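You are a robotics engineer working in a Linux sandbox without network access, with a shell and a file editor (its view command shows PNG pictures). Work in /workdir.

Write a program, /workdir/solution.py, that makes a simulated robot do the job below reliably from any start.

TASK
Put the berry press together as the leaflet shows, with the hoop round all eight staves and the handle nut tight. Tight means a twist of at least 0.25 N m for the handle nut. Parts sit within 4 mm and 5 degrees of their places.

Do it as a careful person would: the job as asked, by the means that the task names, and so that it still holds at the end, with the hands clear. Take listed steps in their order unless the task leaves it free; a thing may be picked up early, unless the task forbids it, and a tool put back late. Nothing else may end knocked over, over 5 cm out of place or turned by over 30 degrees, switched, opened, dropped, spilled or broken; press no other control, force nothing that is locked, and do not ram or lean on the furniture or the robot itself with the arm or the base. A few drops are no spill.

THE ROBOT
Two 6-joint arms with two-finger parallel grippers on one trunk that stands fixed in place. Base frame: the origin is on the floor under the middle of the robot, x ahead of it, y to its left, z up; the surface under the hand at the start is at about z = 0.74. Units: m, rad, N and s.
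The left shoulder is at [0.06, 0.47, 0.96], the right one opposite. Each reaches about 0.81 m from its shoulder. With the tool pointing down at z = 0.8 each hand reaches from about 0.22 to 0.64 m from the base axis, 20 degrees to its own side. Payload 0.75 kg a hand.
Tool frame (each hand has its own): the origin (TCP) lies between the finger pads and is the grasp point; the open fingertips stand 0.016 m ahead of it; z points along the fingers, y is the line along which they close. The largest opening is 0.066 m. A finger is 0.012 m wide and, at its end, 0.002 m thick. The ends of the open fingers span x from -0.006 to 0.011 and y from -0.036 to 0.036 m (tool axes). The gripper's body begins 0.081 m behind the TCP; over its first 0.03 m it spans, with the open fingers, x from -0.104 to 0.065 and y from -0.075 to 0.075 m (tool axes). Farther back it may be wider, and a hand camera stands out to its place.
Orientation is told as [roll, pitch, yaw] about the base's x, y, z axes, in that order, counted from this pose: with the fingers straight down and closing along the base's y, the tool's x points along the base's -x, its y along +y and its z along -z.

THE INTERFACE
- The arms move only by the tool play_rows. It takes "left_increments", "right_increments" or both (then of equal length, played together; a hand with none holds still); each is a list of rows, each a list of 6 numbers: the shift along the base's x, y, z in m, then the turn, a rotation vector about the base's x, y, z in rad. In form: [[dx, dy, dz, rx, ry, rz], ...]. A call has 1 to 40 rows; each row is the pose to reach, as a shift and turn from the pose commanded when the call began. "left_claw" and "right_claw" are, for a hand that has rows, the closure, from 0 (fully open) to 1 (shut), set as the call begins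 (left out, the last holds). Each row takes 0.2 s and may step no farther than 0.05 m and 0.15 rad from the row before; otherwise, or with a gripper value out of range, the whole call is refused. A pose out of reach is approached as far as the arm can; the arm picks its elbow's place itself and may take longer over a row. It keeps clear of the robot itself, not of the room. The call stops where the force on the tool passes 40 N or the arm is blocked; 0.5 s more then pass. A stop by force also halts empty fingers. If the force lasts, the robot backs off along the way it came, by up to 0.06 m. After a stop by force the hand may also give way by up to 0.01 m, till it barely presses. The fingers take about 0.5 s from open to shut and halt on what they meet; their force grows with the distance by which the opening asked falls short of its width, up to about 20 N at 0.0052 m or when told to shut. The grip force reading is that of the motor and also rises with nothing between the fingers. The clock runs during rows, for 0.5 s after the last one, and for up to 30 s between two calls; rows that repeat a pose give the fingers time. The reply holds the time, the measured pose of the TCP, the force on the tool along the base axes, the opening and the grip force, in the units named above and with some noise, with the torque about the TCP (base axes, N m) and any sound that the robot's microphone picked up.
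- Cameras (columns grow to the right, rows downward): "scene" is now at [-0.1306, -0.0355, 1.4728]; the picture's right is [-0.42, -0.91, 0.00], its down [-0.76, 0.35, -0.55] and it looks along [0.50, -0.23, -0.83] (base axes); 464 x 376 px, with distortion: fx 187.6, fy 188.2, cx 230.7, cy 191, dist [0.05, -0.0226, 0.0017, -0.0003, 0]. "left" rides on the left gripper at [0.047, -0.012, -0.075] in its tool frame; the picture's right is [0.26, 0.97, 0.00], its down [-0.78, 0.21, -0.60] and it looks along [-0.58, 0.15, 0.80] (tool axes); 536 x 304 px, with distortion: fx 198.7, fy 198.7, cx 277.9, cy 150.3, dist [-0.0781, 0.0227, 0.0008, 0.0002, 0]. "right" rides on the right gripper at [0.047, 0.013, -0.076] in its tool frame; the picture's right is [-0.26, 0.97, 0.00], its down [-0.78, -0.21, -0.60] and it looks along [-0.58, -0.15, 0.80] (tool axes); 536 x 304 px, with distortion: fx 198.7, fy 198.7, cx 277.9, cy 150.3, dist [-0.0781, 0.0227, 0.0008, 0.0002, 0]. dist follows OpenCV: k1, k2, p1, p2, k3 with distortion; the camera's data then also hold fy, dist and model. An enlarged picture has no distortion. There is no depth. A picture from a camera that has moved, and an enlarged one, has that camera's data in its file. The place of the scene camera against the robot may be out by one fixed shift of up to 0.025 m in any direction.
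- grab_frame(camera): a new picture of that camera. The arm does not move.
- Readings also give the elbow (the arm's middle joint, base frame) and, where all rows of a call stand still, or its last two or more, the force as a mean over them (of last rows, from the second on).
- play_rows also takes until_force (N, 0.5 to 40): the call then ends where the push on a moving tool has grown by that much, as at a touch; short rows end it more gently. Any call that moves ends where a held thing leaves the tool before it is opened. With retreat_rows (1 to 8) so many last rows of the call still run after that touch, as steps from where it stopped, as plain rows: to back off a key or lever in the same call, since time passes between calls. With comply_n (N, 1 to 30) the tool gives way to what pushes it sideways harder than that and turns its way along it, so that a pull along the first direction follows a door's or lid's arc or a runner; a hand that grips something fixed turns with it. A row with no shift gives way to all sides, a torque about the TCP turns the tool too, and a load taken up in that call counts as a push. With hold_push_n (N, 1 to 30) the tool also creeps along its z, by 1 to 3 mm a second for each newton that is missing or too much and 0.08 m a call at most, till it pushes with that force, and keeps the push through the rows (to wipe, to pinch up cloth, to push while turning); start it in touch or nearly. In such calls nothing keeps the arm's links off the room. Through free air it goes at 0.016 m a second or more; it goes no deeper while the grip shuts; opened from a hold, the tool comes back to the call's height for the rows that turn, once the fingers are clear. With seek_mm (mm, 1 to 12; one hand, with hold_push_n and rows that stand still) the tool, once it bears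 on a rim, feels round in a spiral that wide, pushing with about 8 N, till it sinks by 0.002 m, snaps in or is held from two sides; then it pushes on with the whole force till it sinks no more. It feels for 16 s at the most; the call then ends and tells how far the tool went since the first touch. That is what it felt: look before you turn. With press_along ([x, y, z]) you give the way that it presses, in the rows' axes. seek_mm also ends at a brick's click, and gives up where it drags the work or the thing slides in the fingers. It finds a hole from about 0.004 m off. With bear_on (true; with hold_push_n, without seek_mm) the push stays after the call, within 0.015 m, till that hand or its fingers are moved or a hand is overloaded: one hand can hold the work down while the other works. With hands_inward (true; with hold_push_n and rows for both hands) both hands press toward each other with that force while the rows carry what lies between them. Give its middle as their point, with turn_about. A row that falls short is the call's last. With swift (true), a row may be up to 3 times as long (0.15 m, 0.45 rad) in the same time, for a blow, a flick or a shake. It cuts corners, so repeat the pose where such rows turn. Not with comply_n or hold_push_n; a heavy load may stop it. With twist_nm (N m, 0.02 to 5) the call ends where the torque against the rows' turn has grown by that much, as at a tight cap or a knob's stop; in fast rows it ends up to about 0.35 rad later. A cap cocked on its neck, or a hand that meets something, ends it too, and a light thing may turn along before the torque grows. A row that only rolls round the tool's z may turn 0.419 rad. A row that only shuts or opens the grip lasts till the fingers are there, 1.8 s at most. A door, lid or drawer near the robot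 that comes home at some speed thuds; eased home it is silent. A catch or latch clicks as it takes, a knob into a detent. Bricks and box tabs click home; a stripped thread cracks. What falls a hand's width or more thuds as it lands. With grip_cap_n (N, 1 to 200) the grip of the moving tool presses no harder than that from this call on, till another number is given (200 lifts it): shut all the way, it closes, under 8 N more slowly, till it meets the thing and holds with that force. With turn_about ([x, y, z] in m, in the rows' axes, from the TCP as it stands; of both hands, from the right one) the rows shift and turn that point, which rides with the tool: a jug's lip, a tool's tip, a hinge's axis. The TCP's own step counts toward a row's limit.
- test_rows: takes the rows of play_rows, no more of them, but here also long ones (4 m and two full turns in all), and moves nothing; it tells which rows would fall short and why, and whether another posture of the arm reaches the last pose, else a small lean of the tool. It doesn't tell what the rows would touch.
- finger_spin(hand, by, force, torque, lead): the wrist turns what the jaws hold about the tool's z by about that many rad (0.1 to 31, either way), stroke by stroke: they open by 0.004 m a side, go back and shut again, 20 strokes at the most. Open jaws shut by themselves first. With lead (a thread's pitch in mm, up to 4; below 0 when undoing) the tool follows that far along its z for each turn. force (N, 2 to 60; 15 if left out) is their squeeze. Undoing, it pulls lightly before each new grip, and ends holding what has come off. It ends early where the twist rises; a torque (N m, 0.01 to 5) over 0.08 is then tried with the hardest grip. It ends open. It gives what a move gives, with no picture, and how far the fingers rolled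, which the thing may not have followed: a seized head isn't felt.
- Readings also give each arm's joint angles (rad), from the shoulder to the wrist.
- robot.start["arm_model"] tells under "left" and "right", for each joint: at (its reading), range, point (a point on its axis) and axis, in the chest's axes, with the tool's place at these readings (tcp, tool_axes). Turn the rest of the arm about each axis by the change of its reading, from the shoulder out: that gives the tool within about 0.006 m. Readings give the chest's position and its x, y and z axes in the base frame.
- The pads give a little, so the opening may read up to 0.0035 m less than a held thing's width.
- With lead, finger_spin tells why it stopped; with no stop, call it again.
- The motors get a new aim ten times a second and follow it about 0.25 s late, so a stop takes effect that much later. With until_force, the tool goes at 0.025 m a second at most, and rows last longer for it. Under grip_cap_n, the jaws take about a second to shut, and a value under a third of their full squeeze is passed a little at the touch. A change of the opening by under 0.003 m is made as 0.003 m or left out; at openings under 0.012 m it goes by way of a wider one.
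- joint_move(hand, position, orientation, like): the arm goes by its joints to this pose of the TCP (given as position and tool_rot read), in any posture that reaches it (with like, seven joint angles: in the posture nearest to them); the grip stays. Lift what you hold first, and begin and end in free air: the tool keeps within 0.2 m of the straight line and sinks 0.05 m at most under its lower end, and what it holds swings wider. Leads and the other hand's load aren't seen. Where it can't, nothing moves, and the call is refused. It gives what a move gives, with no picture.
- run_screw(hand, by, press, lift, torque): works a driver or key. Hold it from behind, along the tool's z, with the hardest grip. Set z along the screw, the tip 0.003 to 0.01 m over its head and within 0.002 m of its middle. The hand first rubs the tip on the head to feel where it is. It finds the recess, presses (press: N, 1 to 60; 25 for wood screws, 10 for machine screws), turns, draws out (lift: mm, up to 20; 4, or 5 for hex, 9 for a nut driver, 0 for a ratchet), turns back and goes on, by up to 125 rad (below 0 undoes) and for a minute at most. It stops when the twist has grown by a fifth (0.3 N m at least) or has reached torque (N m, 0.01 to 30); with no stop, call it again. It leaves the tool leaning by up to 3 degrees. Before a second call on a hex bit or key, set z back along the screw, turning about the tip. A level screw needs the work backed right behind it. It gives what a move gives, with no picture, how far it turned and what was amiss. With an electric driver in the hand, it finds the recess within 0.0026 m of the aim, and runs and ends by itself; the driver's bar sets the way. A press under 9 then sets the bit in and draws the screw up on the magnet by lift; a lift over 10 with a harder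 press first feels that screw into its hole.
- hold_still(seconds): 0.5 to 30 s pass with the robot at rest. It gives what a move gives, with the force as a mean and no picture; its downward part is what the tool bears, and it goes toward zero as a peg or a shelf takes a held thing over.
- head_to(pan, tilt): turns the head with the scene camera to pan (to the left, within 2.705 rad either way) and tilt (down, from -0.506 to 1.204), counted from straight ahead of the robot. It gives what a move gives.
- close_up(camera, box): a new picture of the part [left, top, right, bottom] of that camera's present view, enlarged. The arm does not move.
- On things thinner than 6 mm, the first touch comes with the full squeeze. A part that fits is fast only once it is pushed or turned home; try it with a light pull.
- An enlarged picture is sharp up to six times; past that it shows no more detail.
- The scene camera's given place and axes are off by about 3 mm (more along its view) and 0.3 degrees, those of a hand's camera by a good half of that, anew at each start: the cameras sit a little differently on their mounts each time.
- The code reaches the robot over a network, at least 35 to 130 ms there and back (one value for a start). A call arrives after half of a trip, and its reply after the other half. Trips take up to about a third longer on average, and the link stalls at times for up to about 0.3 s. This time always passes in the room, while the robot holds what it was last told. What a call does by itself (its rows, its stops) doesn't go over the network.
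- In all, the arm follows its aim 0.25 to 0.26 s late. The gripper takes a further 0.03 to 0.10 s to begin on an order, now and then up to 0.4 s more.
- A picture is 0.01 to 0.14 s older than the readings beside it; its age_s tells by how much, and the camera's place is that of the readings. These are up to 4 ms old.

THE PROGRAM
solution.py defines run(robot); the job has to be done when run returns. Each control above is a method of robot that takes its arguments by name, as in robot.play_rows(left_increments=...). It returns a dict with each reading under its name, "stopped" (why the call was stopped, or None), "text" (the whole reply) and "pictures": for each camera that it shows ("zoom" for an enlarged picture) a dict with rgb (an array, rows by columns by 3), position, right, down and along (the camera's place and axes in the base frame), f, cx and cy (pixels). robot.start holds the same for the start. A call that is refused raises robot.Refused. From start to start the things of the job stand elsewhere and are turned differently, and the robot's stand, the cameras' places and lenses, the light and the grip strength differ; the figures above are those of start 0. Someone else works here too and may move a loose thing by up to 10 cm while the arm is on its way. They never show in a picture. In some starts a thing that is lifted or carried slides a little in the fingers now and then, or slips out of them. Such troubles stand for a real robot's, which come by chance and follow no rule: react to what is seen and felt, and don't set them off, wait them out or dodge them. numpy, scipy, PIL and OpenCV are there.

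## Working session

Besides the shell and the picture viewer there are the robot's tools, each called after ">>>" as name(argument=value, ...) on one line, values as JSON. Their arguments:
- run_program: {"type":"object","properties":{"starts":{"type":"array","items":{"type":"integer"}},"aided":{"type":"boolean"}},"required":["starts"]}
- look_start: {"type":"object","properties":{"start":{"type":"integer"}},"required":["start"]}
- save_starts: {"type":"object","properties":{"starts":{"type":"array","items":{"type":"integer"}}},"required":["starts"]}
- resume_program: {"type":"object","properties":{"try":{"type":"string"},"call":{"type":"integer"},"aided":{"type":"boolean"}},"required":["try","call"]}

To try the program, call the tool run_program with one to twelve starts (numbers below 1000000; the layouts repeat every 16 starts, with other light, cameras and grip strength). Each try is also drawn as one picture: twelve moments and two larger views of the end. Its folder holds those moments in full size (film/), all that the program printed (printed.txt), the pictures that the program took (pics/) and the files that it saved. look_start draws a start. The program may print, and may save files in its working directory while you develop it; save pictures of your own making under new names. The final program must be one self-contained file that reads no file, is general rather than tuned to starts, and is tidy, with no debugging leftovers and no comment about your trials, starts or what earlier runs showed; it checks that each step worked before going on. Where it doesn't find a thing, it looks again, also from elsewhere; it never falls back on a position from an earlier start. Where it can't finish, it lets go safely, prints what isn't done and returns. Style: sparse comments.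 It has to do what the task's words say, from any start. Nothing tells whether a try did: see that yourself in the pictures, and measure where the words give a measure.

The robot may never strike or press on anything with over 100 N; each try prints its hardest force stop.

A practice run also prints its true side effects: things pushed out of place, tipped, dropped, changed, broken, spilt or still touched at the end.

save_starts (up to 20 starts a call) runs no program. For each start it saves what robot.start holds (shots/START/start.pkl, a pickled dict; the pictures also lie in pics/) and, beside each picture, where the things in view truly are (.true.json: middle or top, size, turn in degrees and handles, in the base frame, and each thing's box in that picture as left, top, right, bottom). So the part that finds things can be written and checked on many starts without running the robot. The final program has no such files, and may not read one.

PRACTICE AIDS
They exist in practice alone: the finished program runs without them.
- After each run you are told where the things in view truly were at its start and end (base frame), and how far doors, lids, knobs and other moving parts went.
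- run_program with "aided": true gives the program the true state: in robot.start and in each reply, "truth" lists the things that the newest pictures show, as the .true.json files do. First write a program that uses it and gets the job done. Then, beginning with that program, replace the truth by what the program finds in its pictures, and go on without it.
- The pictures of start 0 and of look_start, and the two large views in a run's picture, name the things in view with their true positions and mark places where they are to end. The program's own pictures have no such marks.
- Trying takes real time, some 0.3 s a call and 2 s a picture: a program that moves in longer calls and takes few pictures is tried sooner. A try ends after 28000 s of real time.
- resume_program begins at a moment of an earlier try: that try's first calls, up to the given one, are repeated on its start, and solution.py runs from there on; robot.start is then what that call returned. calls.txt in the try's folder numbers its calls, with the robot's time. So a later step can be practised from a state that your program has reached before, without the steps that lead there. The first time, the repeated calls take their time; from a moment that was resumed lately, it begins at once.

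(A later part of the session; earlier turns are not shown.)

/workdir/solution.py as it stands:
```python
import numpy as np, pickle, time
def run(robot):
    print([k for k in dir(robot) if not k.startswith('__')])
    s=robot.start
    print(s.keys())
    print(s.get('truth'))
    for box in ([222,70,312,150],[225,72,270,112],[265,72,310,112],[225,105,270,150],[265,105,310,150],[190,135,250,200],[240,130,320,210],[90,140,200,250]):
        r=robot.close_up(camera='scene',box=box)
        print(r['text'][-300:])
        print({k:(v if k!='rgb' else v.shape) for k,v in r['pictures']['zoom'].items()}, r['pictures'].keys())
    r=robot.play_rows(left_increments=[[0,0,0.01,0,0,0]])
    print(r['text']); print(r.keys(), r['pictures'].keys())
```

>>> run_program(starts=[2], aided=true)

```text
start 2: the program ran to its end; ended at 2 s after 9 calls; force stops 0; side effects: none; picture: runs/003_start2/film.png
truly, at the start (base frame, m): screw sleeve middle [0.301, -0.112, 0.775], turned 132.0 degrees; oak pressing disc middle [0.311, -0.348, 0.754], turned 42.0 degrees; spacer block middle [0.553, -0.072, 0.749], turned 51.0 degrees; spacer block middle [0.288, 0.354, 0.749], turned 100.0 degrees; thrust head middle [0.556, -0.273, 0.748], turned -87.0 degrees; brass ring middle [0.272, -0.527, 0.744], turned -62.0 degrees; basket stave middle [0.388, 0.199, 0.79], turned 160.0 degrees; basket stave middle [0.313, 0.012, 0.79], turned -156.0 degrees; basket stave middle [0.42, -0.032, 0.79], turned -155.0 degrees; basket stave middle [0.626, 0.082, 0.79], turned -69.0 degrees; basket stave middle [0.383, 0.039, 0.79], turned -19.0 degrees; basket stave middle [0.29, 0.211, 0.79], turned 109.0 degrees; basket stave middle [0.559, 0.304, 0.79], turned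 -107.0 degrees; basket stave middle [0.372, 0.114, 0.79], turned 160.0 degrees; iron hoop middle [0.542, -0.448, 0.748], turned -90.0 degrees; handle nut middle [0.295, 0.092, 0.752], turned 165.0 degrees
truly, at the end (base frame, m): screw sleeve middle [0.301, -0.112, 0.775], turned 132.0 degrees; oak pressing disc middle [0.311, -0.348, 0.754], turned 42.0 degrees; spacer block middle [0.553, -0.072, 0.749], turned 51.0 degrees; spacer block middle [0.288, 0.354, 0.749], turned 100.0 degrees; thrust head middle [0.556, -0.273, 0.748], turned -87.0 degrees; brass ring middle [0.272, -0.527, 0.744], turned -62.0 degrees; basket stave middle [0.388, 0.199, 0.79], turned 160.0 degrees; basket stave middle [0.313, 0.012, 0.79], turned -156.0 degrees; basket stave middle [0.42, -0.032, 0.79], turned -155.0 degrees; basket stave middle [0.626, 0.082, 0.79], turned -69.0 degrees; basket stave middle [0.383, 0.039, 0.79], turned -19.0 degrees; basket stave middle [0.29, 0.211, 0.79], turned 109.0 degrees; basket stave middle [0.559, 0.304, 0.79], turned -107.0 degrees; basket stave middle [0.372, 0.114, 0.79], turned 160.0 degrees; iron hoop middle [0.542, -0.448, 0.748], turned -90.0 degrees; handle nut middle [0.295, 0.092, 0.752], turned 165.0 degrees
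 'right': array([-0.2707, -0.9627,  0.    ]), 'down': array([-0.795 ,  0.2235, -0.564 ]), 'along': array([ 0.5429, -0.1526, -0.8258]), 'f': 1598.0, 'cx': -249.7, 'cy': 727.1, 'age_s': 0.129, 'rgb': (380, 464, 3)} dict_keys(['zoom'])
5.88 times; it has an f, cx and cy of its own
{'position': array([-0.1247, -0.0231,  1.4742]), 'right': array([-0.2707, -0.9627,  0.    ]), 'down': array([-0.795 ,  0.2235, -0.564 ]), 'along': array([ 0.5429, -0.1526, -0.8258]), 'f': 1098.1, 'cx': 294.4, 'cy': 327.3, 'age_s': 0.129, 'rgb': (380, 464, 3)} dict_keys(['zoom'])
4.78 times; it has an f, cx and cy of its own
{'position': array([-0.1247, -0.0231,  1.4742]), 'right': array([-0.2707, -0.9627,  0.    ]), 'down': array([-0.795 ,  0.2235, -0.564 ]), 'along': array([ 0.5429, -0.1526, -0.8258]), 'f': 892.8, 'cx': -1.6, 'cy': 289.6, 'age_s': 0.119, 'rgb': (380, 464, 3)} dict_keys(['zoom'])
3.49 times; it has an f, cx and cy of its own
{'position': array([-0.1247, -0.0231,  1.4742]), 'right': array([-0.2707, -0.9627,  0.    ]), 'down': array([-0.795 ,  0.2235, -0.564 ]), 'along': array([ 0.5429, -0.1526, -0.8258]), 'f': 651.4, 'cx': 525.1, 'cy': 176.6, 'age_s': 0.133, 'rgb': (380, 464, 3)} dict_keys(['zoom'])
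clock: 1.5
left_position: [0.3074, 0.2839, 1.1765]
left_tool_rot: [0.009, 0.014, -0.002]
left_contact_force: [-6.4, 4.5, -8.4]
left_torque: [0.0, -0.11, 0.02]
left_finger_gap: 0.066
left_gripper_force: 0.0
left_joint angles: [0.644, -0.08, 0.0, 1.269, 0.002, 1.972, 0.642]
left_elbow: [0.088, 0.4489, 1.264]
right_position: [0.3003, -0.4705, 1.156]
right_tool_rot: [-0.002, 0.015, 0.003]
right_contact_force: [0.4, -1.2, 1.2]
right_torque: [0.06, 0.11, 0.09]
right_finger_gap: 0.066
right_gripper_force: 0.1
right_joint angles: [-0.002, -0.333, 0.0, 1.588, -0.002, 1.902, -0.005]
right_elbow: [0.0181, -0.47, 1.263]
left joints allow a turn about the tool's z of: [3.665, -2.269]
chest position: [0.0003, -0.0, 0.9599]
chest axes: [[1.0, 0.0, 0.0], [0.0, 1.0, 0.0], [0.0, 0.0, 1.0]]
head pan, tilt: [-0.274, 0.972]
dict_keys(['stopped', 'text', 'clock', 'left_position', 'left_tool_rot', 'left_contact_force', 'left_torque', 'left_finger_gap', 'left_gripper_force', 'left_joint angles', 'left_elbow', 'right_position', 'right_tool_rot', 'right_contact_force', 'right_torque', 'right_finger_gap', 'right_gripper_force', 'right_joint angles', 'right_elbow', "left joints allow a turn about the tool's z of", 'chest position', 'chest axes', 'head pan, tilt', 'truth', 'pictures']) dict_keys([])
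```

```bash
cd /workdir; ls -R runs/003_start2 | head -60; head -c 1500 runs/003_start2/printed.txt; cat runs/003_start2/calls.txt; python3 - <<'E'
import cv2,glob,numpy as np
f=sorted(glob.glob('/workdir/runs/003_start2/pics/*zoom*.png'));print(f)
ims=[cv2.imread(x) for x in f]
cv2.imwrite('/workdir/pics/a.png',cv2.resize(np.vstack([np.hstack(ims[1:3]),np.hstack(ims[3:5])]),None,fx=1.7,fy=1.7,interpolation=cv2.INTER_CUBIC))
cv2.imwrite('/workdir/pics/b.png',cv2.resize(np.vstack([np.hstack([ims[0],ims[5]]),np.hstack(ims[6:8])]),None,fx=1.7,fy=1.7,interpolation=cv2.INTER_CUBIC))
E
```

```text
runs/003_start2:
calls.txt
film
film.png
pics
printed.txt
solution.py

runs/003_start2/film:
00_0s.png
01_0s.png
02_0s.png
03_0s.png
04_0s.png
05_0s.png
06_2s.png
07_2s.png
08_2s.png
09_2s.png
10_2s.png
11_2s.png

runs/003_start2/pics:
000_left.json
000_left.png
000_right.json
000_right.png
000_scene.json
000_scene.png
001_zoom.json
001_zoom.png
002_zoom.json
002_zoom.png
003_zoom.json
003_zoom.png
004_zoom.json
004_zoom.png
005_zoom.json
005_zoom.png
006_zoom.json
006_zoom.png
007_zoom.json
007_zoom.png
008_zoom.json
008_zoom.png
['Refused', '_answer', '_n', 'start']
dict_keys(['stopped', 'text', 'clock', 'left_position', 'left_tool_rot', 'left_contact_force', 'left_torque', 'left_finger_gap', 'left_gripper_force', 'left_joint angles', 'left_elbow', 'right_position', 'right_tool_rot', 'right_contact_force', 'right_torque', 'right_finger_gap', 'right_gripper_force', 'right_joint angles', 'right_elbow', 'chest position', 'chest axes', 'head pan, tilt', 'truth', 'pictures', 'arm_model'])
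[{'name': 'screw sleeve', 'centre': [0.301, -0.112, 0.775], 'size': [0.034, 0.034, 0.07], 'yaw': 132.0, 'tilt': 0, 'foot_top_z': [0.74, 0.81]}, {'name': 'oak pressing disc', 'centre': [0.311, -0.348, 0.754], 'size': [0.096, 0.096, 0.028], 'yaw': 42.0, 'tilt': 0, 'foot_top_z': [0.74, 0.768]}, {'name': 'spacer block', 'centre': [0.553, -0.072, 0.749], 'size': [0.054, 0.054, 0.018], 'yaw': 51.0, 'tilt': 0, 'foot_top_z': [0.74, 0.758]}, {'name': 'spacer block', 'centre': [0.288, 0.354, 0.749], 'size': [0.054, 0.054, 0.018], 'yaw': 100.0, 'tilt': 0, 'foot_top_z': [0.74, 0.758]}, {'name': 'thrust head', 'centre': [0.556, -0.273, 0.748], 'size': [0.056, 0.056, 0.016], 'yaw': -87.0, 'tilt': 0, 'foot_top_z': [0.74, 0.756]}, {'name': 'brass ring', 'centre': [0.272, -0.527, 0.744], 'size': [0.032, 0.032, 0.008], 'yaw': -62.0, 'tilt': 0, 'foot_top_z': [0.74, 0.748]}, {'name': 'basket stave', 'centre': [0.388, 0.199, 0.79], 'size': [0.012, 0.037, 0.1], 'yaw': 160.0, 'tilt': 0, 'foot_top_z': [0.74, 0.84]}, {'name': 'basket stave', 'ce1 0.1 s close_up
2 0.1 s close_up
3 0.2 s close_up
4 0.3 s close_up
5 0.4 s close_up
6 0.5 s close_up
7 0.6 s close_up
8 0.7 s close_up
9 1.5 s play_rows
['/workdir/runs/003_start2/pics/001_zoom.png', '/workdir/runs/003_start2/pics/002_zoom.png', '/workdir/runs/003_start2/pics/003_zoom.png', '/workdir/runs/003_start2/pics/004_zoom.png', '/workdir/runs/003_start2/pics/005_zoom.png', '/workdir/runs/003_start2/pics/006_zoom.png', '/workdir/runs/003_start2/pics/007_zoom.png', '/workdir/runs/003_start2/pics/008_zoom.png']
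```

View /workdir/pics/a.png

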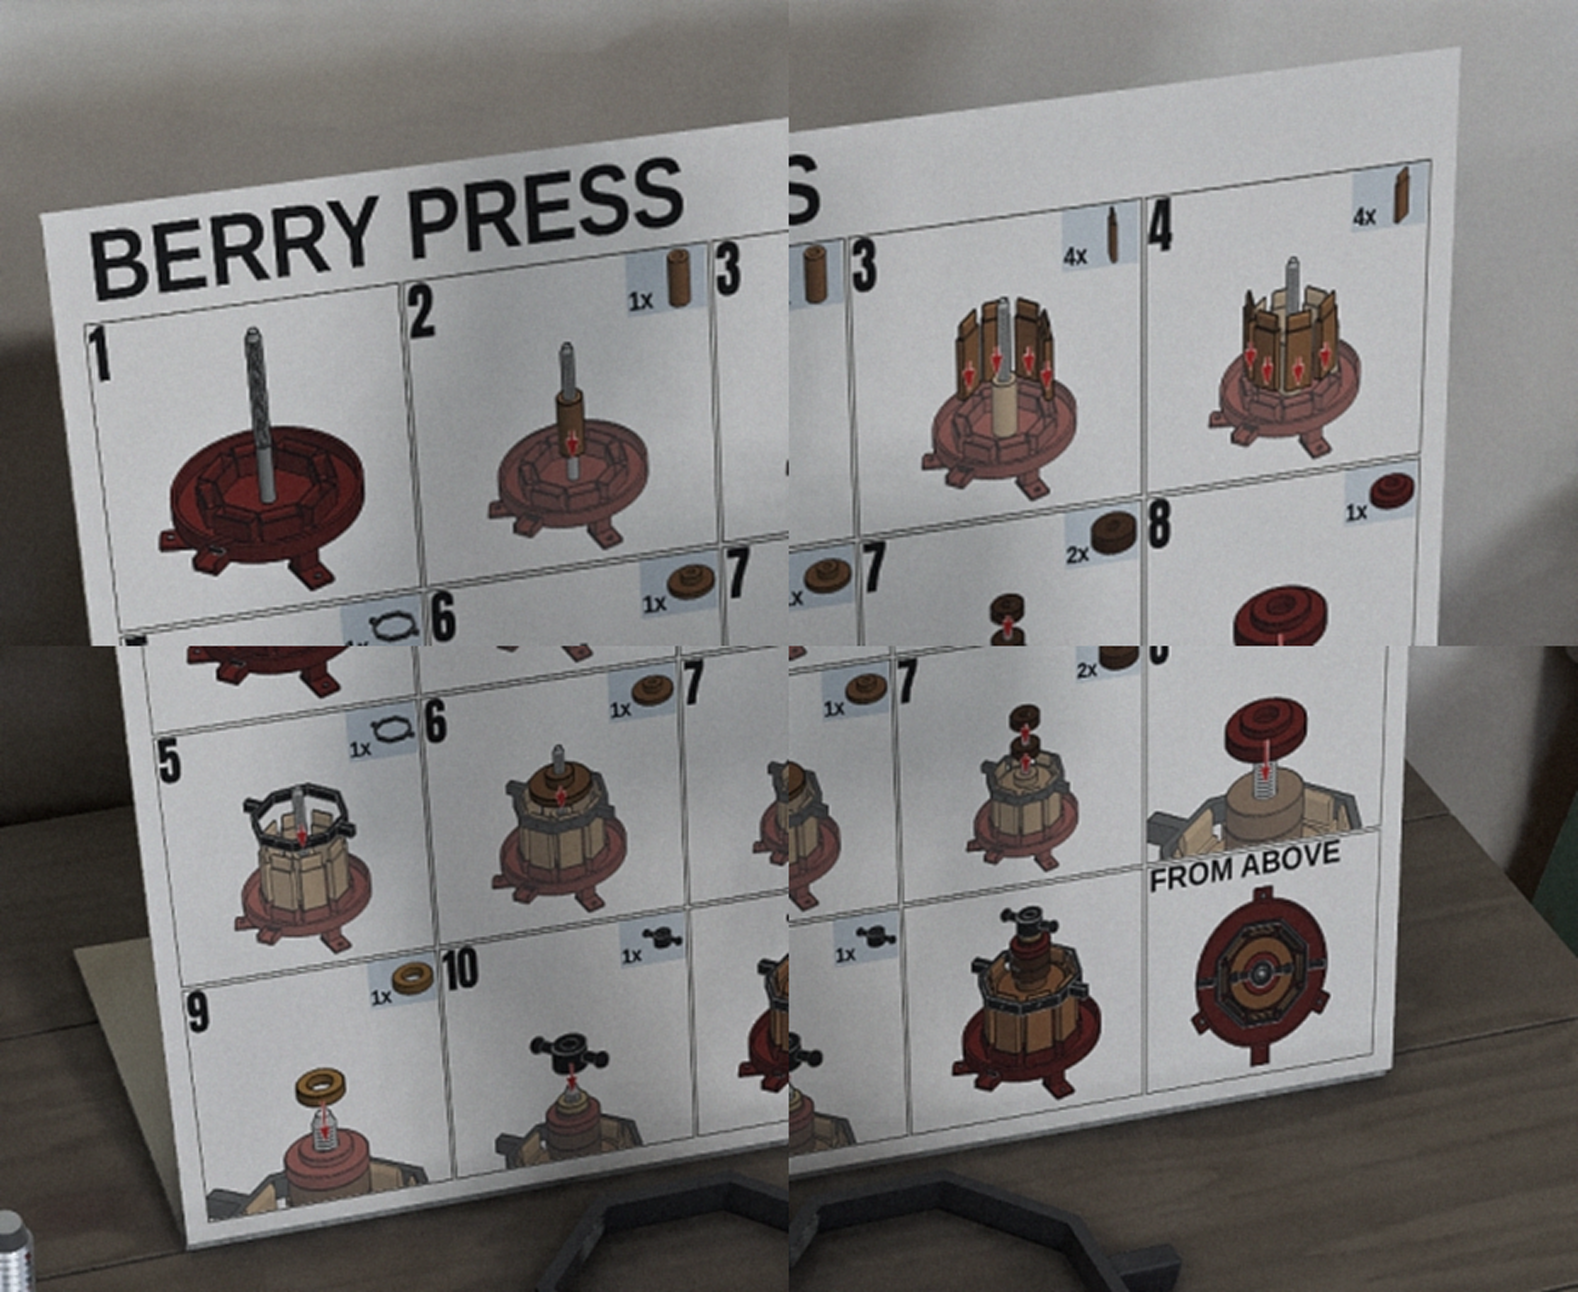

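View /workdir/pics/b.png

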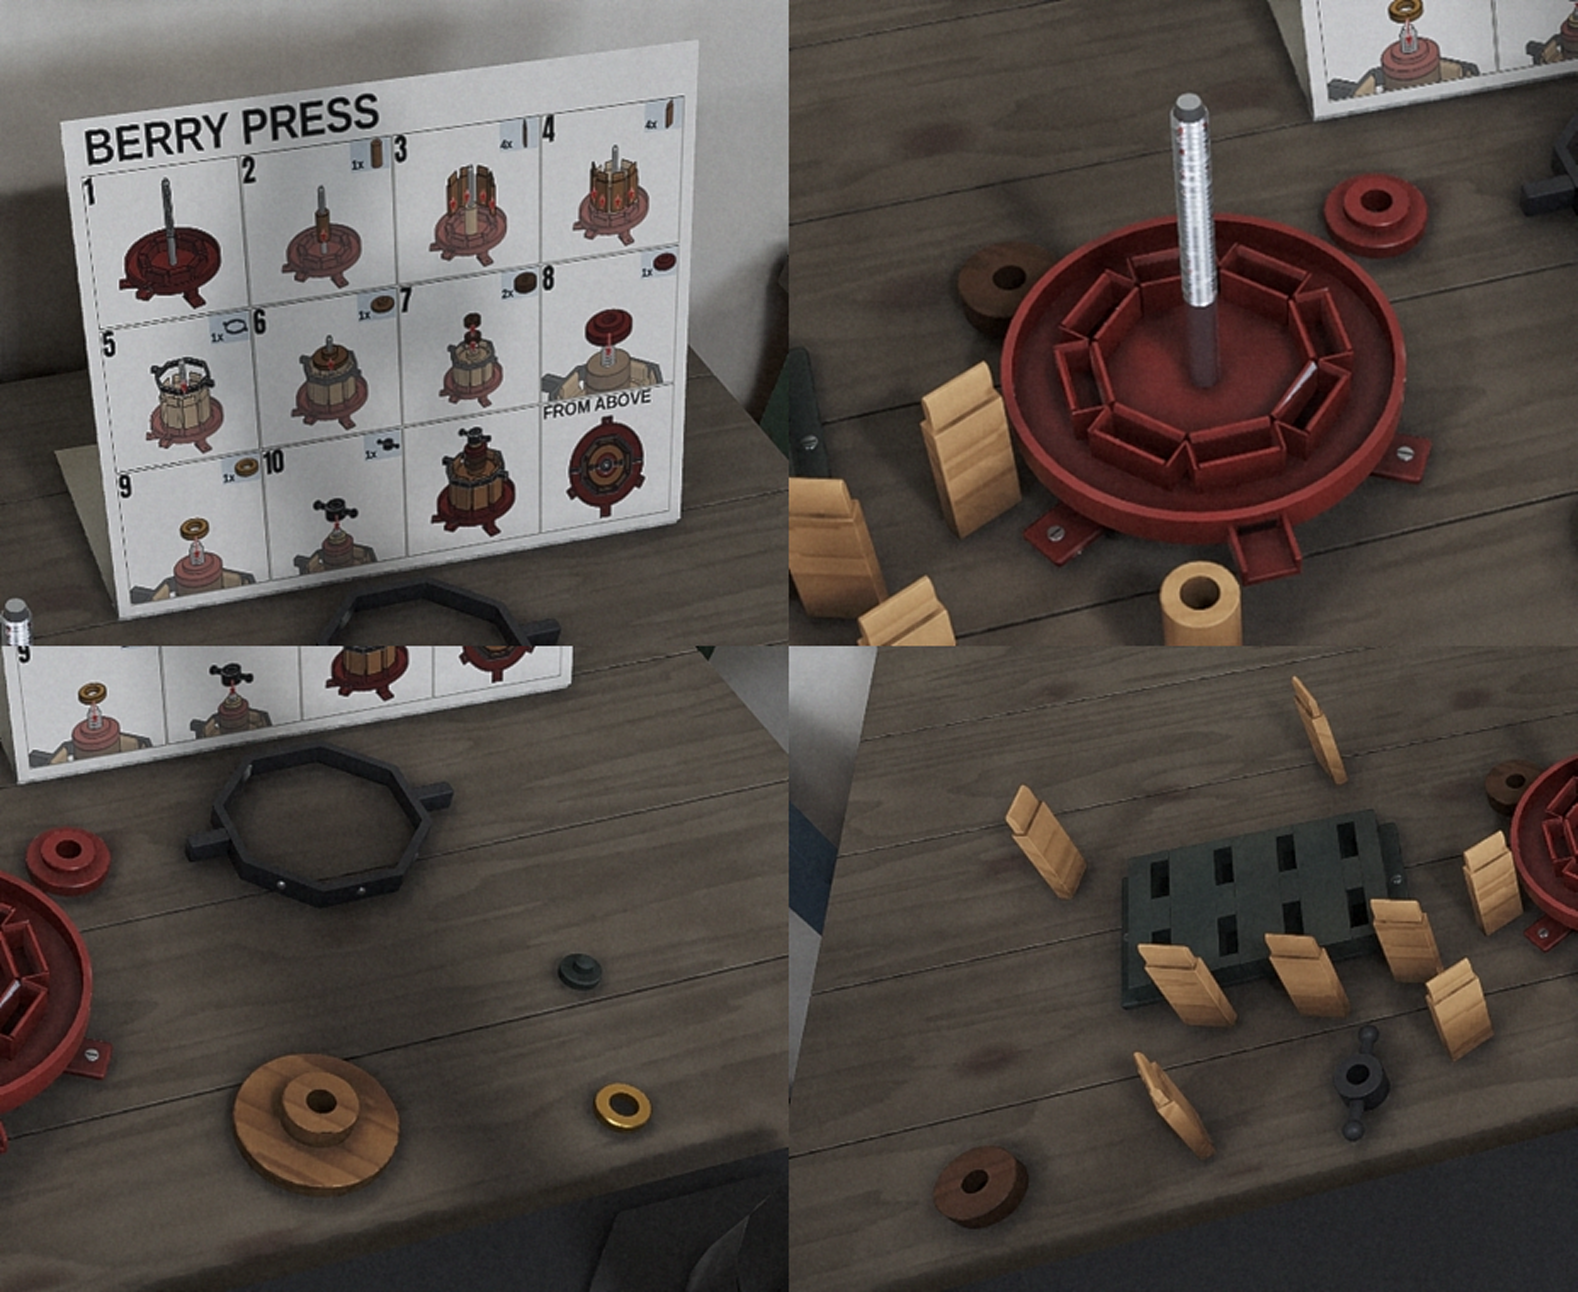

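View /workdir/runs/003_start2/film.png

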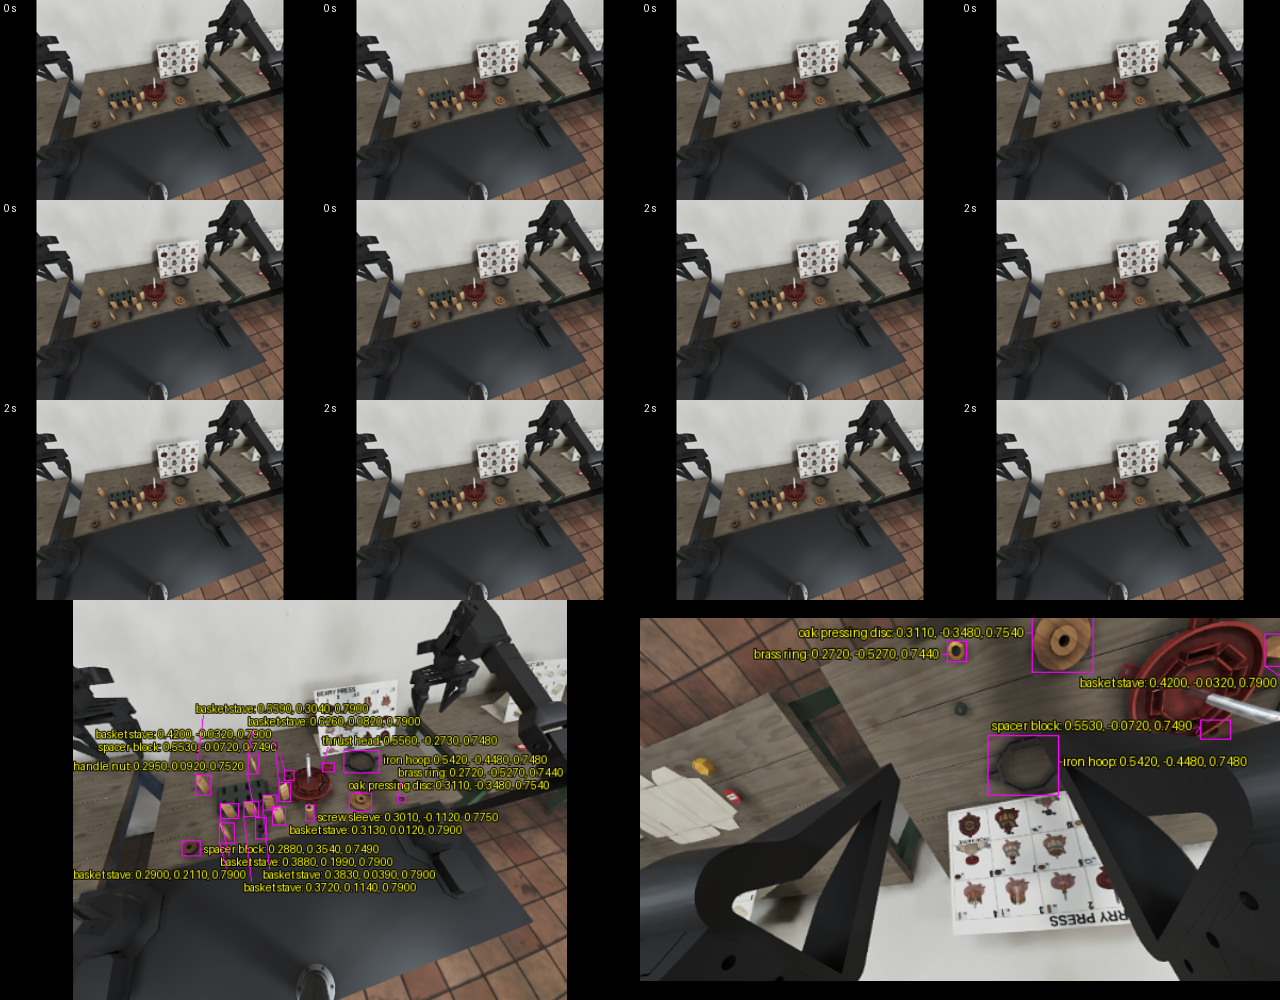

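```bash
mkdir -p /workdir/dev; cd /workdir; cat > dev/xlib.py <<'E'
import numpy as np, pickle, time, cv2
from scipy.spatial.transform import Rotation as Ro
R0=np.diag([-1.,1,-1])
def rpy2R(a): return Ro.from_euler('xyz',a).as_matrix()@R0
def R2rpy(R): return Ro.from_matrix(R@R0).as_euler('xyz')
def rv(R): return Ro.from_matrix(R).as_rotvec()
def ex(v): return Ro.from_rotvec(v).as_matrix()
def project(p,X):
    X=np.atleast_2d(X)-p['position']
    x,y,z=X@p['right'],X@p['down'],X@p['along']
    x,y=x/z,y/z
    if 'dist' in p:
        k1,k2,p1,p2,k3=p['dist'];r2=x*x+y*y;g=1+k1*r2+k2*r2*r2+k3*r2**3
        x,y=x*g+2*p1*x*y+p2*(r2+2*x*x),y*g+p1*(r2+2*y*y)+2*p2*x*y
    return np.c_[p['f']*x+p['cx'],p.get('fy',p['f'])*y+p['cy']]
class X:
    def __init__(s,robot):
        s.r=robot;s.last=robot.start;s.log=[]
        s.cmd={h:(np.array(s.last[h+'_position']),rpy2R(s.last[h+'_tool_rot'])) for h in('left','right')}
    def call(s,name,tag=None,**k):
        t=time.time()
        r=getattr(s.r,name)(**k)
        if 'clock' in r: s.last=r
        d={a:b for a,b in r.items() if a!='pictures'}
        d['pictures']={c:{a:b for a,b in p.items() if a!='rgb'} for c,p in r.get('pictures',{}).items()}
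        d.update(name=name,tag=tag,args=k,real=time.time()-t,cmd=dict(s.cmd))
        s.log.append(d)
        return r
    def pose(s,h): return np.array(s.last[h+'_position']),rpy2R(s.last[h+'_tool_rot'])
    def go(s,h,p,R,v=0.04,w=0.14,hold=0,**k):
        p0,Rc=s.cmd[h];d=np.array(p)-p0;a=rv(R@Rc.T)
        n=int(max(1,np.ceil(np.linalg.norm(d)/v),np.ceil(np.linalg.norm(a)/w)))
        rows=[list(np.r_[d,a]*(i+1)/n) for i in range(n)]
        rows+=[rows[-1]]*hold
        s.cmd[h]=(np.array(p,float),R)
        if 'claw' in k: k[h+'_claw']=k.pop('claw')
        r=s.call('play_rows',**{h+'_increments':[[float(x) for x in q] for q in rows]},**k)
        pm,Rm=s.pose(h)
        print(h,'to',np.round(p,3),np.round(R2rpy(R),2),'err mm',np.round((pm-p)*1e3,1),'deg',np.round(np.degrees(rv(Rm@R.T)),1),'F',r[h+'_contact_force'],r['stopped'],'t',r['clock'],'real %.1f'%s.log[-1]['real'])
        return r
    def save(s): pickle.dump(s.log,open('log.pkl','wb'))
    def zoom(s,cam,full,P,half,tag=None):
        u=project(full,P)[0];H,W=full['rgb'].shape[:2]
        hx=half;hy=half*H/W
        u=np.clip(u,[hx,hy],[W-hx,H-hy])
        return s.call('close_up',tag=tag,camera=cam,box=[float(x) for x in(u[0]-hx,u[1]-hy,u[0]+hx,u[1]+hy)])
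CAMP={'left':np.array([0.047,-0.012,-0.075]),'right':np.array([0.047,0.013,-0.076])}
CAMA={'left':np.array([-0.58,0.15,0.80]),'right':np.array([-0.58,-0.15,0.80])}
def lookpose(h,T,dist,rpy):
    R=rpy2R(rpy);return np.array(T)-R@(CAMP[h]+dist*CAMA[h]),R
E
cat > dev/e1.py <<'E'
def run(robot):
    x=X(robot)
    st=np.array([0.559,0.304,0.79])
    for rpy,d in (([0,0,0.],0.25),([0,-0.6,0.2],0.25),([0,-0.6,-1.2],0.22),([0,-0.4,-0.5],0.22)):
        p,R=lookpose('left',st,d,rpy)
        p[2]=max(p[2],0.89)
        x.go('left',p,R)
        f=x.call('grab_frame',camera='left')['pictures']['left']
        x.zoom('left',f,st,110)
    B=np.array([0.44,-0.175,0.77])
    for rpy,d in (([0,0.5,0.],0.36),([0,0.5,0.8],0.36),([0,0.,0.8],0.38)):
        p,R=lookpose('right',B,d,rpy)
        p[2]=max(p[2],1.02)
        x.go('right',p,R)
        f=x.call('grab_frame',camera='right')['pictures']['right']
        x.zoom('right',f,B,130)
    f=x.call('grab_frame',camera='scene')['pictures']['scene']
    x.zoom('scene',f,x.pose('right')[0]+[0,0,0.06],70)
    x.zoom('scene',f,x.pose('left')[0]+[0,0,0.06],70)
    for d in x.log: print(d['name'],round(d['real'],2),d['text'][-120:] if d['name']!='play_rows' else '')
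    x.save()
E
cat dev/xlib.py dev/e1.py > solution.py
```

```text
(no output)
```

>>> run_program(starts=[2], aided=true)

```text
start 2: the program ran to its end; ended at 15 s after 24 calls; force stops 0; side effects: none; picture: runs/004_start2/film.png
truly, at the start (base frame, m): screw sleeve middle [0.301, -0.112, 0.775], turned 132.0 degrees; oak pressing disc middle [0.311, -0.348, 0.754], turned 42.0 degrees; spacer block middle [0.553, -0.072, 0.749], turned 51.0 degrees; spacer block middle [0.288, 0.354, 0.749], turned 100.0 degrees; thrust head middle [0.556, -0.273, 0.748], turned -87.0 degrees; brass ring middle [0.272, -0.527, 0.744], turned -62.0 degrees; basket stave middle [0.388, 0.199, 0.79], turned 160.0 degrees; basket stave middle [0.313, 0.012, 0.79], turned -156.0 degrees; basket stave middle [0.42, -0.032, 0.79], turned -155.0 degrees; basket stave middle [0.626, 0.082, 0.79], turned -69.0 degrees; basket stave middle [0.383, 0.039, 0.79], turned -19.0 degrees; basket stave middle [0.29, 0.211, 0.79], turned 109.0 degrees; basket stave middle [0.559, 0.304, 0.79], turned -107.0 degrees; basket stave middle [0.372, 0.114, 0.79], turned 160.0 degrees; iron hoop middle [0.542, -0.448, 0.748], turned -90.0 degrees; handle nut middle [0.295, 0.092, 0.752], turned 165.0 degrees
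truly, at the end (base frame, m): screw sleeve middle [0.301, -0.112, 0.775], turned 132.0 degrees; oak pressing disc middle [0.311, -0.348, 0.754], turned 42.0 degrees; spacer block middle [0.553, -0.072, 0.749], turned 51.0 degrees; spacer block middle [0.288, 0.354, 0.749], turned 100.0 degrees; thrust head middle [0.556, -0.273, 0.748], turned -87.0 degrees; brass ring middle [0.272, -0.527, 0.744], turned -62.0 degrees; basket stave middle [0.388, 0.199, 0.79], turned 160.0 degrees; basket stave middle [0.313, 0.012, 0.79], turned -156.0 degrees; basket stave middle [0.42, -0.032, 0.79], turned -155.0 degrees; basket stave middle [0.626, 0.082, 0.79], turned -69.0 degrees; basket stave middle [0.383, 0.039, 0.79], turned -19.0 degrees; basket stave middle [0.29, 0.211, 0.79], turned 109.0 degrees; basket stave middle [0.559, 0.304, 0.79], turned -107.0 degrees; basket stave middle [0.372, 0.114, 0.79], turned 160.0 degrees; iron hoop middle [0.542, -0.448, 0.748], turned -90.0 degrees; handle nut middle [0.295, 0.092, 0.752], turned 165.0 degrees
left to [0.461 0.278 0.915] [0. 0. 0.] err mm [-7.6  1.5 -1.9] deg [0.1 0.6 0.2] F [-9.4, 3.7, -1.4] None t 2.2 real 1.4
left to [0.416 0.249 0.89 ] [ 0.  -0.6  0.2] err mm [-2.5  2.9 -5.4] deg [0.5 0.6 0.1] F [5.9, -6.5, -3.3] None t 4.0 real 1.4
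left to [0.495 0.412 0.89 ] [-0.  -0.6 -1.2] err mm [-5.9 -1.6 -1.9] deg [-1.1  1.4  0.2] F [-8.5, -1.1, 1.1] None t 6.8 real 1.8
left to [0.449 0.34  0.89 ] [ 0.  -0.4 -0.5] err mm [-4.3  2.6 -5.4] deg [-0.6  1.2 -0.3] F [8.5, -0.8, -4.0] None t 8.9 real 1.1
right to [ 0.4   -0.134  1.034] [0.  0.5 0. ] err mm [ -3.4 -12.2  -0.1] deg [-0.7 -0.9  0.1] F [-15.0, -11.1, -6.0] None t 11.7 real 1.4
right to [ 0.382 -0.175  1.034] [0.  0.5 0.8] err mm [14.1 26.  -3.3] deg [ -0.3  -1.  -42.9] F [10.0, 8.4, 5.2] None t 12.7 real 0.7
right to [ 0.288 -0.269  1.02 ] [0.  0.  0.8] err mm [10.7 28.5 -0.6] deg [ 13.8  13.7 -37.7] F [7.1, 5.1, 1.7] None t 14.3 real 1.2
play_rows 1.37 
grab_frame 0.81 taken
close_up 0.57 2.36 times; it has an f, cx and cy of its own
play_rows 1.39 
grab_frame 0.97 taken
close_up 0.54 2.34 times; it has an f, cx and cy of its own
play_rows 1.78 
grab_frame 1.05 taken
close_up 0.5 2.33 times; it has an f, cx and cy of its own
play_rows 1.13 
grab_frame 0.79 taken
close_up 0.5 2.35 times; it has an f, cx and cy of its own
play_rows 1.4 
grab_frame 0.75 taken
close_up 0.53 1.98 times; it has an f, cx and cy of its own
play_rows 0.7 
grab_frame 0.54 taken
close_up 0.46 1.98 times; it has an f, cx and cy of its own
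play_rows 1.17 
grab_frame 0.78 taken
close_up 0.57 1.98 times; it has an f, cx and cy of its own
grab_frame 0.54 taken
close_up 0.49 3.35 times; it has an f, cx and cy of its own
close_up 0.4 3.40 times; it has an f, cx and cy of its own
```

```bash
cd /workdir; cat > dev/mont.py <<'E'
import sys,cv2,numpy as np,os
def mont(files,out,cols=3,w=536,lab=True):
    ims=[]
    for f in files:
        im=cv2.imread(f) if isinstance(f,str) else f
        s=w/im.shape[1];im=cv2.resize(im,(w,int(round(im.shape[0]*s))),interpolation=cv2.INTER_CUBIC if s>1 else cv2.INTER_AREA)
        if lab and isinstance(f,str): cv2.putText(im,os.path.basename(f)[:-4],(3,14),0,0.5,(255,255,0),1)
        ims.append(im)
    rows=[]
    for i in range(0,len(ims),cols):
        r=ims[i:i+cols];h=max(a.shape[0] for a in r)
        r=[np.pad(a,((0,h-a.shape[0]),(0,0),(0,0))) for a in r]+[np.zeros((h,w,3),np.uint8)]*(cols-len(r))
        rows.append(np.hstack(r))
    cv2.imwrite(out,np.vstack(rows))
if __name__=='__main__':
    mont(sys.argv[3:],'/workdir/pics/m.png',int(sys.argv[1]),int(sys.argv[2]))
E
R=$(ls -d runs/* | tail -1); ls $R; cat $R/printed.txt; python3 dev/mont.py 4 490 $(ls $R/pics/*.png | tail -n +4)
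```

```text
calls.txt
film
film.png
log.pkl
pics
printed.txt
solution.py
left to [0.461 0.278 0.915] [0. 0. 0.] err mm [-7.6  1.5 -1.9] deg [0.1 0.6 0.2] F [-9.4, 3.7, -1.4] None t 2.2 real 1.4
left to [0.416 0.249 0.89 ] [ 0.  -0.6  0.2] err mm [-2.5  2.9 -5.4] deg [0.5 0.6 0.1] F [5.9, -6.5, -3.3] None t 4.0 real 1.4
left to [0.495 0.412 0.89 ] [-0.  -0.6 -1.2] err mm [-5.9 -1.6 -1.9] deg [-1.1  1.4  0.2] F [-8.5, -1.1, 1.1] None t 6.8 real 1.8
left to [0.449 0.34  0.89 ] [ 0.  -0.4 -0.5] err mm [-4.3  2.6 -5.4] deg [-0.6  1.2 -0.3] F [8.5, -0.8, -4.0] None t 8.9 real 1.1
right to [ 0.4   -0.134  1.034] [0.  0.5 0. ] err mm [ -3.4 -12.2  -0.1] deg [-0.7 -0.9  0.1] F [-15.0, -11.1, -6.0] None t 11.7 real 1.4
right to [ 0.382 -0.175  1.034] [0.  0.5 0.8] err mm [14.1 26.  -3.3] deg [ -0.3  -1.  -42.9] F [10.0, 8.4, 5.2] None t 12.7 real 0.7
right to [ 0.288 -0.269  1.02 ] [0.  0.  0.8] err mm [10.7 28.5 -0.6] deg [ 13.8  13.7 -37.7] F [7.1, 5.1, 1.7] None t 14.3 real 1.2
play_rows 1.37 
grab_frame 0.81 taken
close_up 0.57 2.36 times; it has an f, cx and cy of its own
play_rows 1.39 
grab_frame 0.97 taken
close_up 0.54 2.34 times; it has an f, cx and cy of its own
play_rows 1.78 
grab_frame 1.05 taken
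close_up 0.5 2.33 times; it has an f, cx and cy of its own
play_rows 1.13 
grab_frame 0.79 taken
close_up 0.5 2.35 times; it has an f, cx and cy of its own
play_rows 1.4 
grab_frame 0.75 taken
close_up 0.53 1.98 times; it has an f, cx and cy of its own
play_rows 0.7 
grab_frame 0.54 taken
close_up 0.46 1.98 times; it has an f, cx and cy of its own
play_rows 1.17 
grab_frame 0.78 taken
close_up 0.57 1.98 times; it has an f, cx and cy of its own
grab_frame 0.54 taken
close_up 0.49 3.35 times; it has an f, cx and cy of its own
close_up 0.4 3.40 times; it has an f, cx and cy of its own
```

View /workdir/pics/m.png

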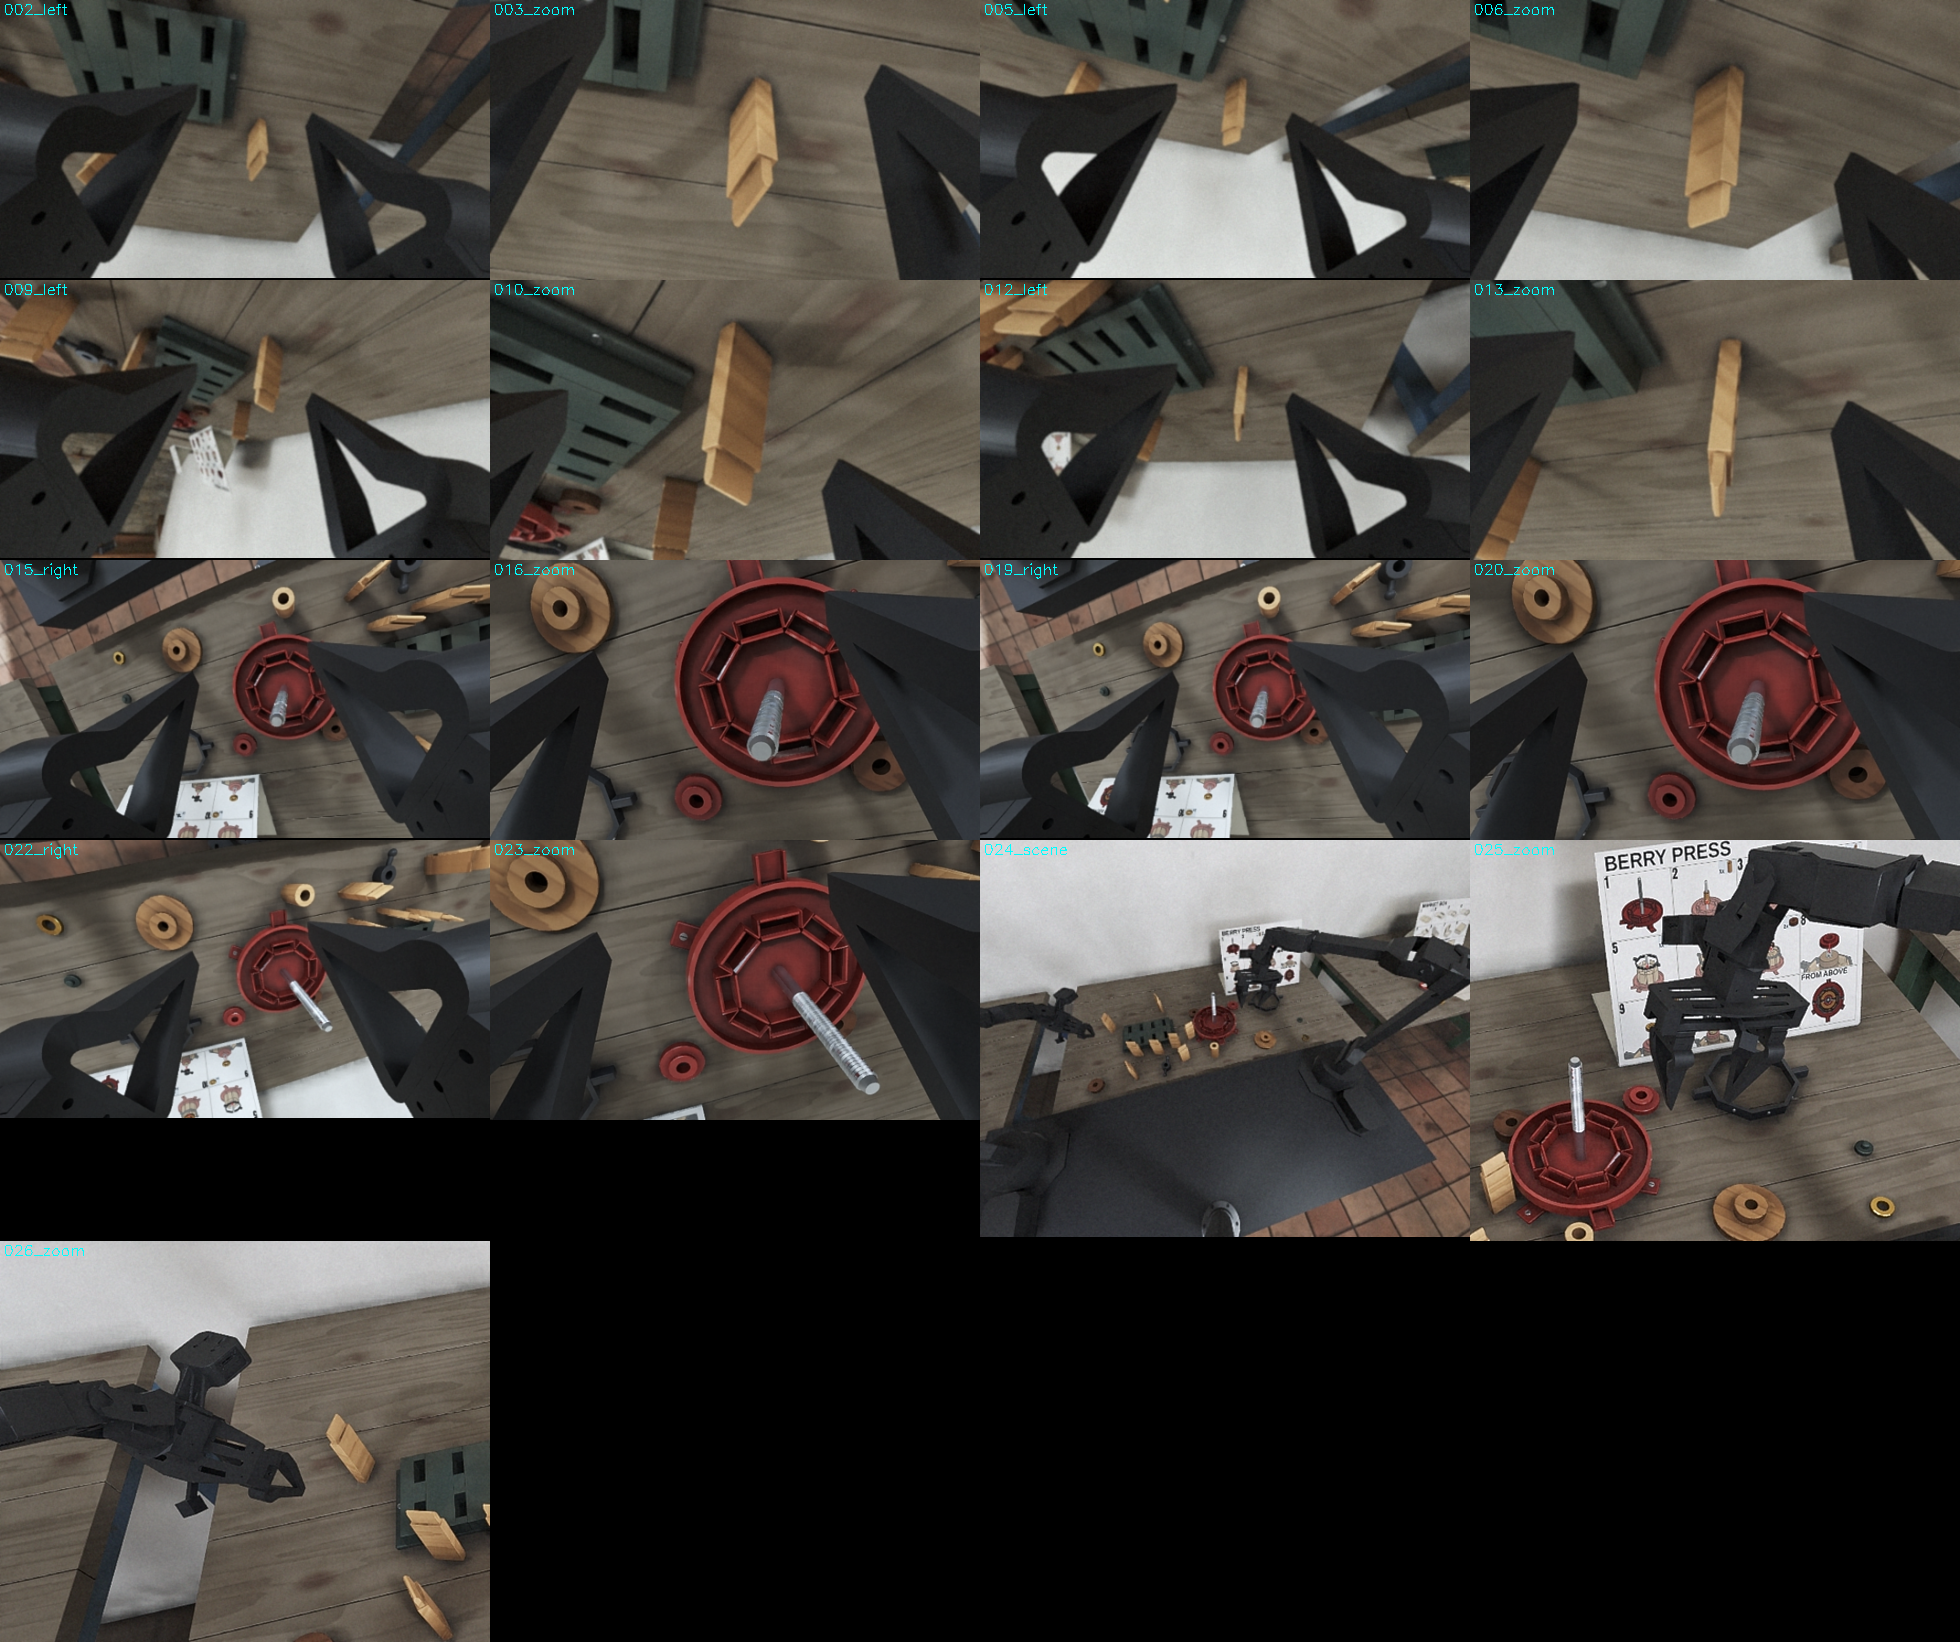

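```bash
cd /workdir; R=runs/004_start2; python3 - <<'E'
import pickle
L=pickle.load(open('/workdir/runs/004_start2/log.pkl','rb'))
for i in (12,15,18): print(L[i]['text'],'\n')
E
python3 - <<'E'
import cv2,numpy as np
R='/workdir/runs/004_start2/pics/'
ims=[cv2.resize(cv2.imread(R+f)[50:290,190:340],None,fx=3.2,fy=3.2,interpolation=cv2.INTER_CUBIC) for f in('003_zoom.png','006_zoom.png','010_zoom.png','013_zoom.png')]
ims[2]=cv2.resize(cv2.imread(R+'010_zoom.png')[25:265,190:340],None,fx=3.2,fy=3.2,interpolation=cv2.INTER_CUBIC)
cv2.imwrite('/workdir/pics/m.png',np.hstack(ims))
E
```

```text
clock: 11.7
left_position: [0.4447, 0.3427, 0.8846]
left_tool_rot: [-0.018, -0.384, -0.499]
left_contact_force: [8.4, -1.2, -3.2]
left_torque: [0.0, 0.01, -0.04]
left_finger_gap: 0.066
left_gripper_force: 0.1
left_joint angles: [0.269, 0.115, 0.0, 2.107, 0.194, 0.559, -0.38]
left_elbow: [0.15, 0.445, 1.2511]
right_position: [0.3962, -0.1462, 1.0335]
right_tool_rot: [-0.014, 0.485, -0.005]
right_contact_force: [-15.0, -11.1, -6.0]
right_torque: [0.08, -0.14, 0.09]
right_finger_gap: 0.066
right_gripper_force: 0.1
right_joint angles: [0.649, 0.749, 0.0, 0.585, 0.34, 2.185, 0.796]
right_elbow: [0.257, -0.3198, 1.1391]
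right hand out of reach, approached as far as the arm can: row 10 (row 10: joint 5 at its end (1 is at the shoulder); short by 0.011 m and 0.017 rad)
right joints allow a turn about the tool's z of: [2.094, -3.84]
chest position: [0.0003, -0.0, 0.9599]
chest axes: [[1.0, 0.0, 0.0], [0.0, 1.0, 0.0], [0.0, 0.0, 1.0]]
head pan, tilt: [-0.274, 0.972] 

clock: 12.7
left_position: [0.4446, 0.3426, 0.8846]
left_tool_rot: [-0.017, -0.386, -0.499]
left_contact_force: [6.8, -0.2, -2.9]
left_torque: [0.0, 0.02, -0.07]
left_finger_gap: 0.066
left_gripper_force: 0.0
left_joint angles: [0.269, 0.115, 0.0, 2.107, 0.194, 0.559, -0.38]
left_elbow: [0.15, 0.445, 1.2511]
right_position: [0.3966, -0.1494, 1.0303]
right_tool_rot: [-0.014, 0.487, 0.045]
right_contact_force: [10.0, 8.4, 5.2]
right_torque: [-0.1, 0.09, -0.05]
right_finger_gap: 0.066
right_gripper_force: 0.0
right_joint angles: [0.651, 0.752, 0.0, 0.59, 0.319, 2.194, 0.737]
right_elbow: [0.258, -0.3191, 1.1381]
right hand out of reach, approached as far as the arm can: row 1 (row 1: joint 5 at its end (1 is at the shoulder); short by 0.003 m and 0.07 rad)
right joints allow a turn about the tool's z of: [2.269, -3.665]
chest position: [0.0003, -0.0, 0.9599]
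chest axes: [[1.0, 0.0, 0.0], [0.0, 1.0, 0.0], [0.0, 0.0, 1.0]]
head pan, tilt: [-0.274, 0.972] 

clock: 14.3
left_position: [0.4443, 0.3423, 0.8848]
left_tool_rot: [-0.017, -0.386, -0.499]
left_contact_force: [7.6, -0.9, -3.2]
left_torque: [0.02, 0.02, -0.04]
left_finger_gap: 0.066
left_gripper_force: 0.1
left_joint angles: [0.271, 0.113, 0.0, 2.107, 0.194, 0.559, -0.38]
left_elbow: [0.15, 0.445, 1.2511]
right_position: [0.2983, -0.2402, 1.0194]
right_tool_rot: [0.318, 0.101, 0.152]
right_contact_force: [7.1, 5.1, 1.7]
right_torque: [-0.08, -0.02, -0.1]
right_finger_gap: 0.066
right_gripper_force: 0.1
right_joint angles: [0.571, -0.122, 0.0, 1.883, 0.339, 1.354, 0.363]
right_elbow: [0.079, -0.4581, 1.2652]
right joints allow a turn about the tool's z of: [2.618, -3.316]
chest position: [0.0003, -0.0, 0.9599]
chest axes: [[1.0, -0.0001, 0.0], [0.0001, 1.0, 0.0], [0.0, 0.0, 1.0]]
head pan, tilt: [-0.274, 0.972] 
```

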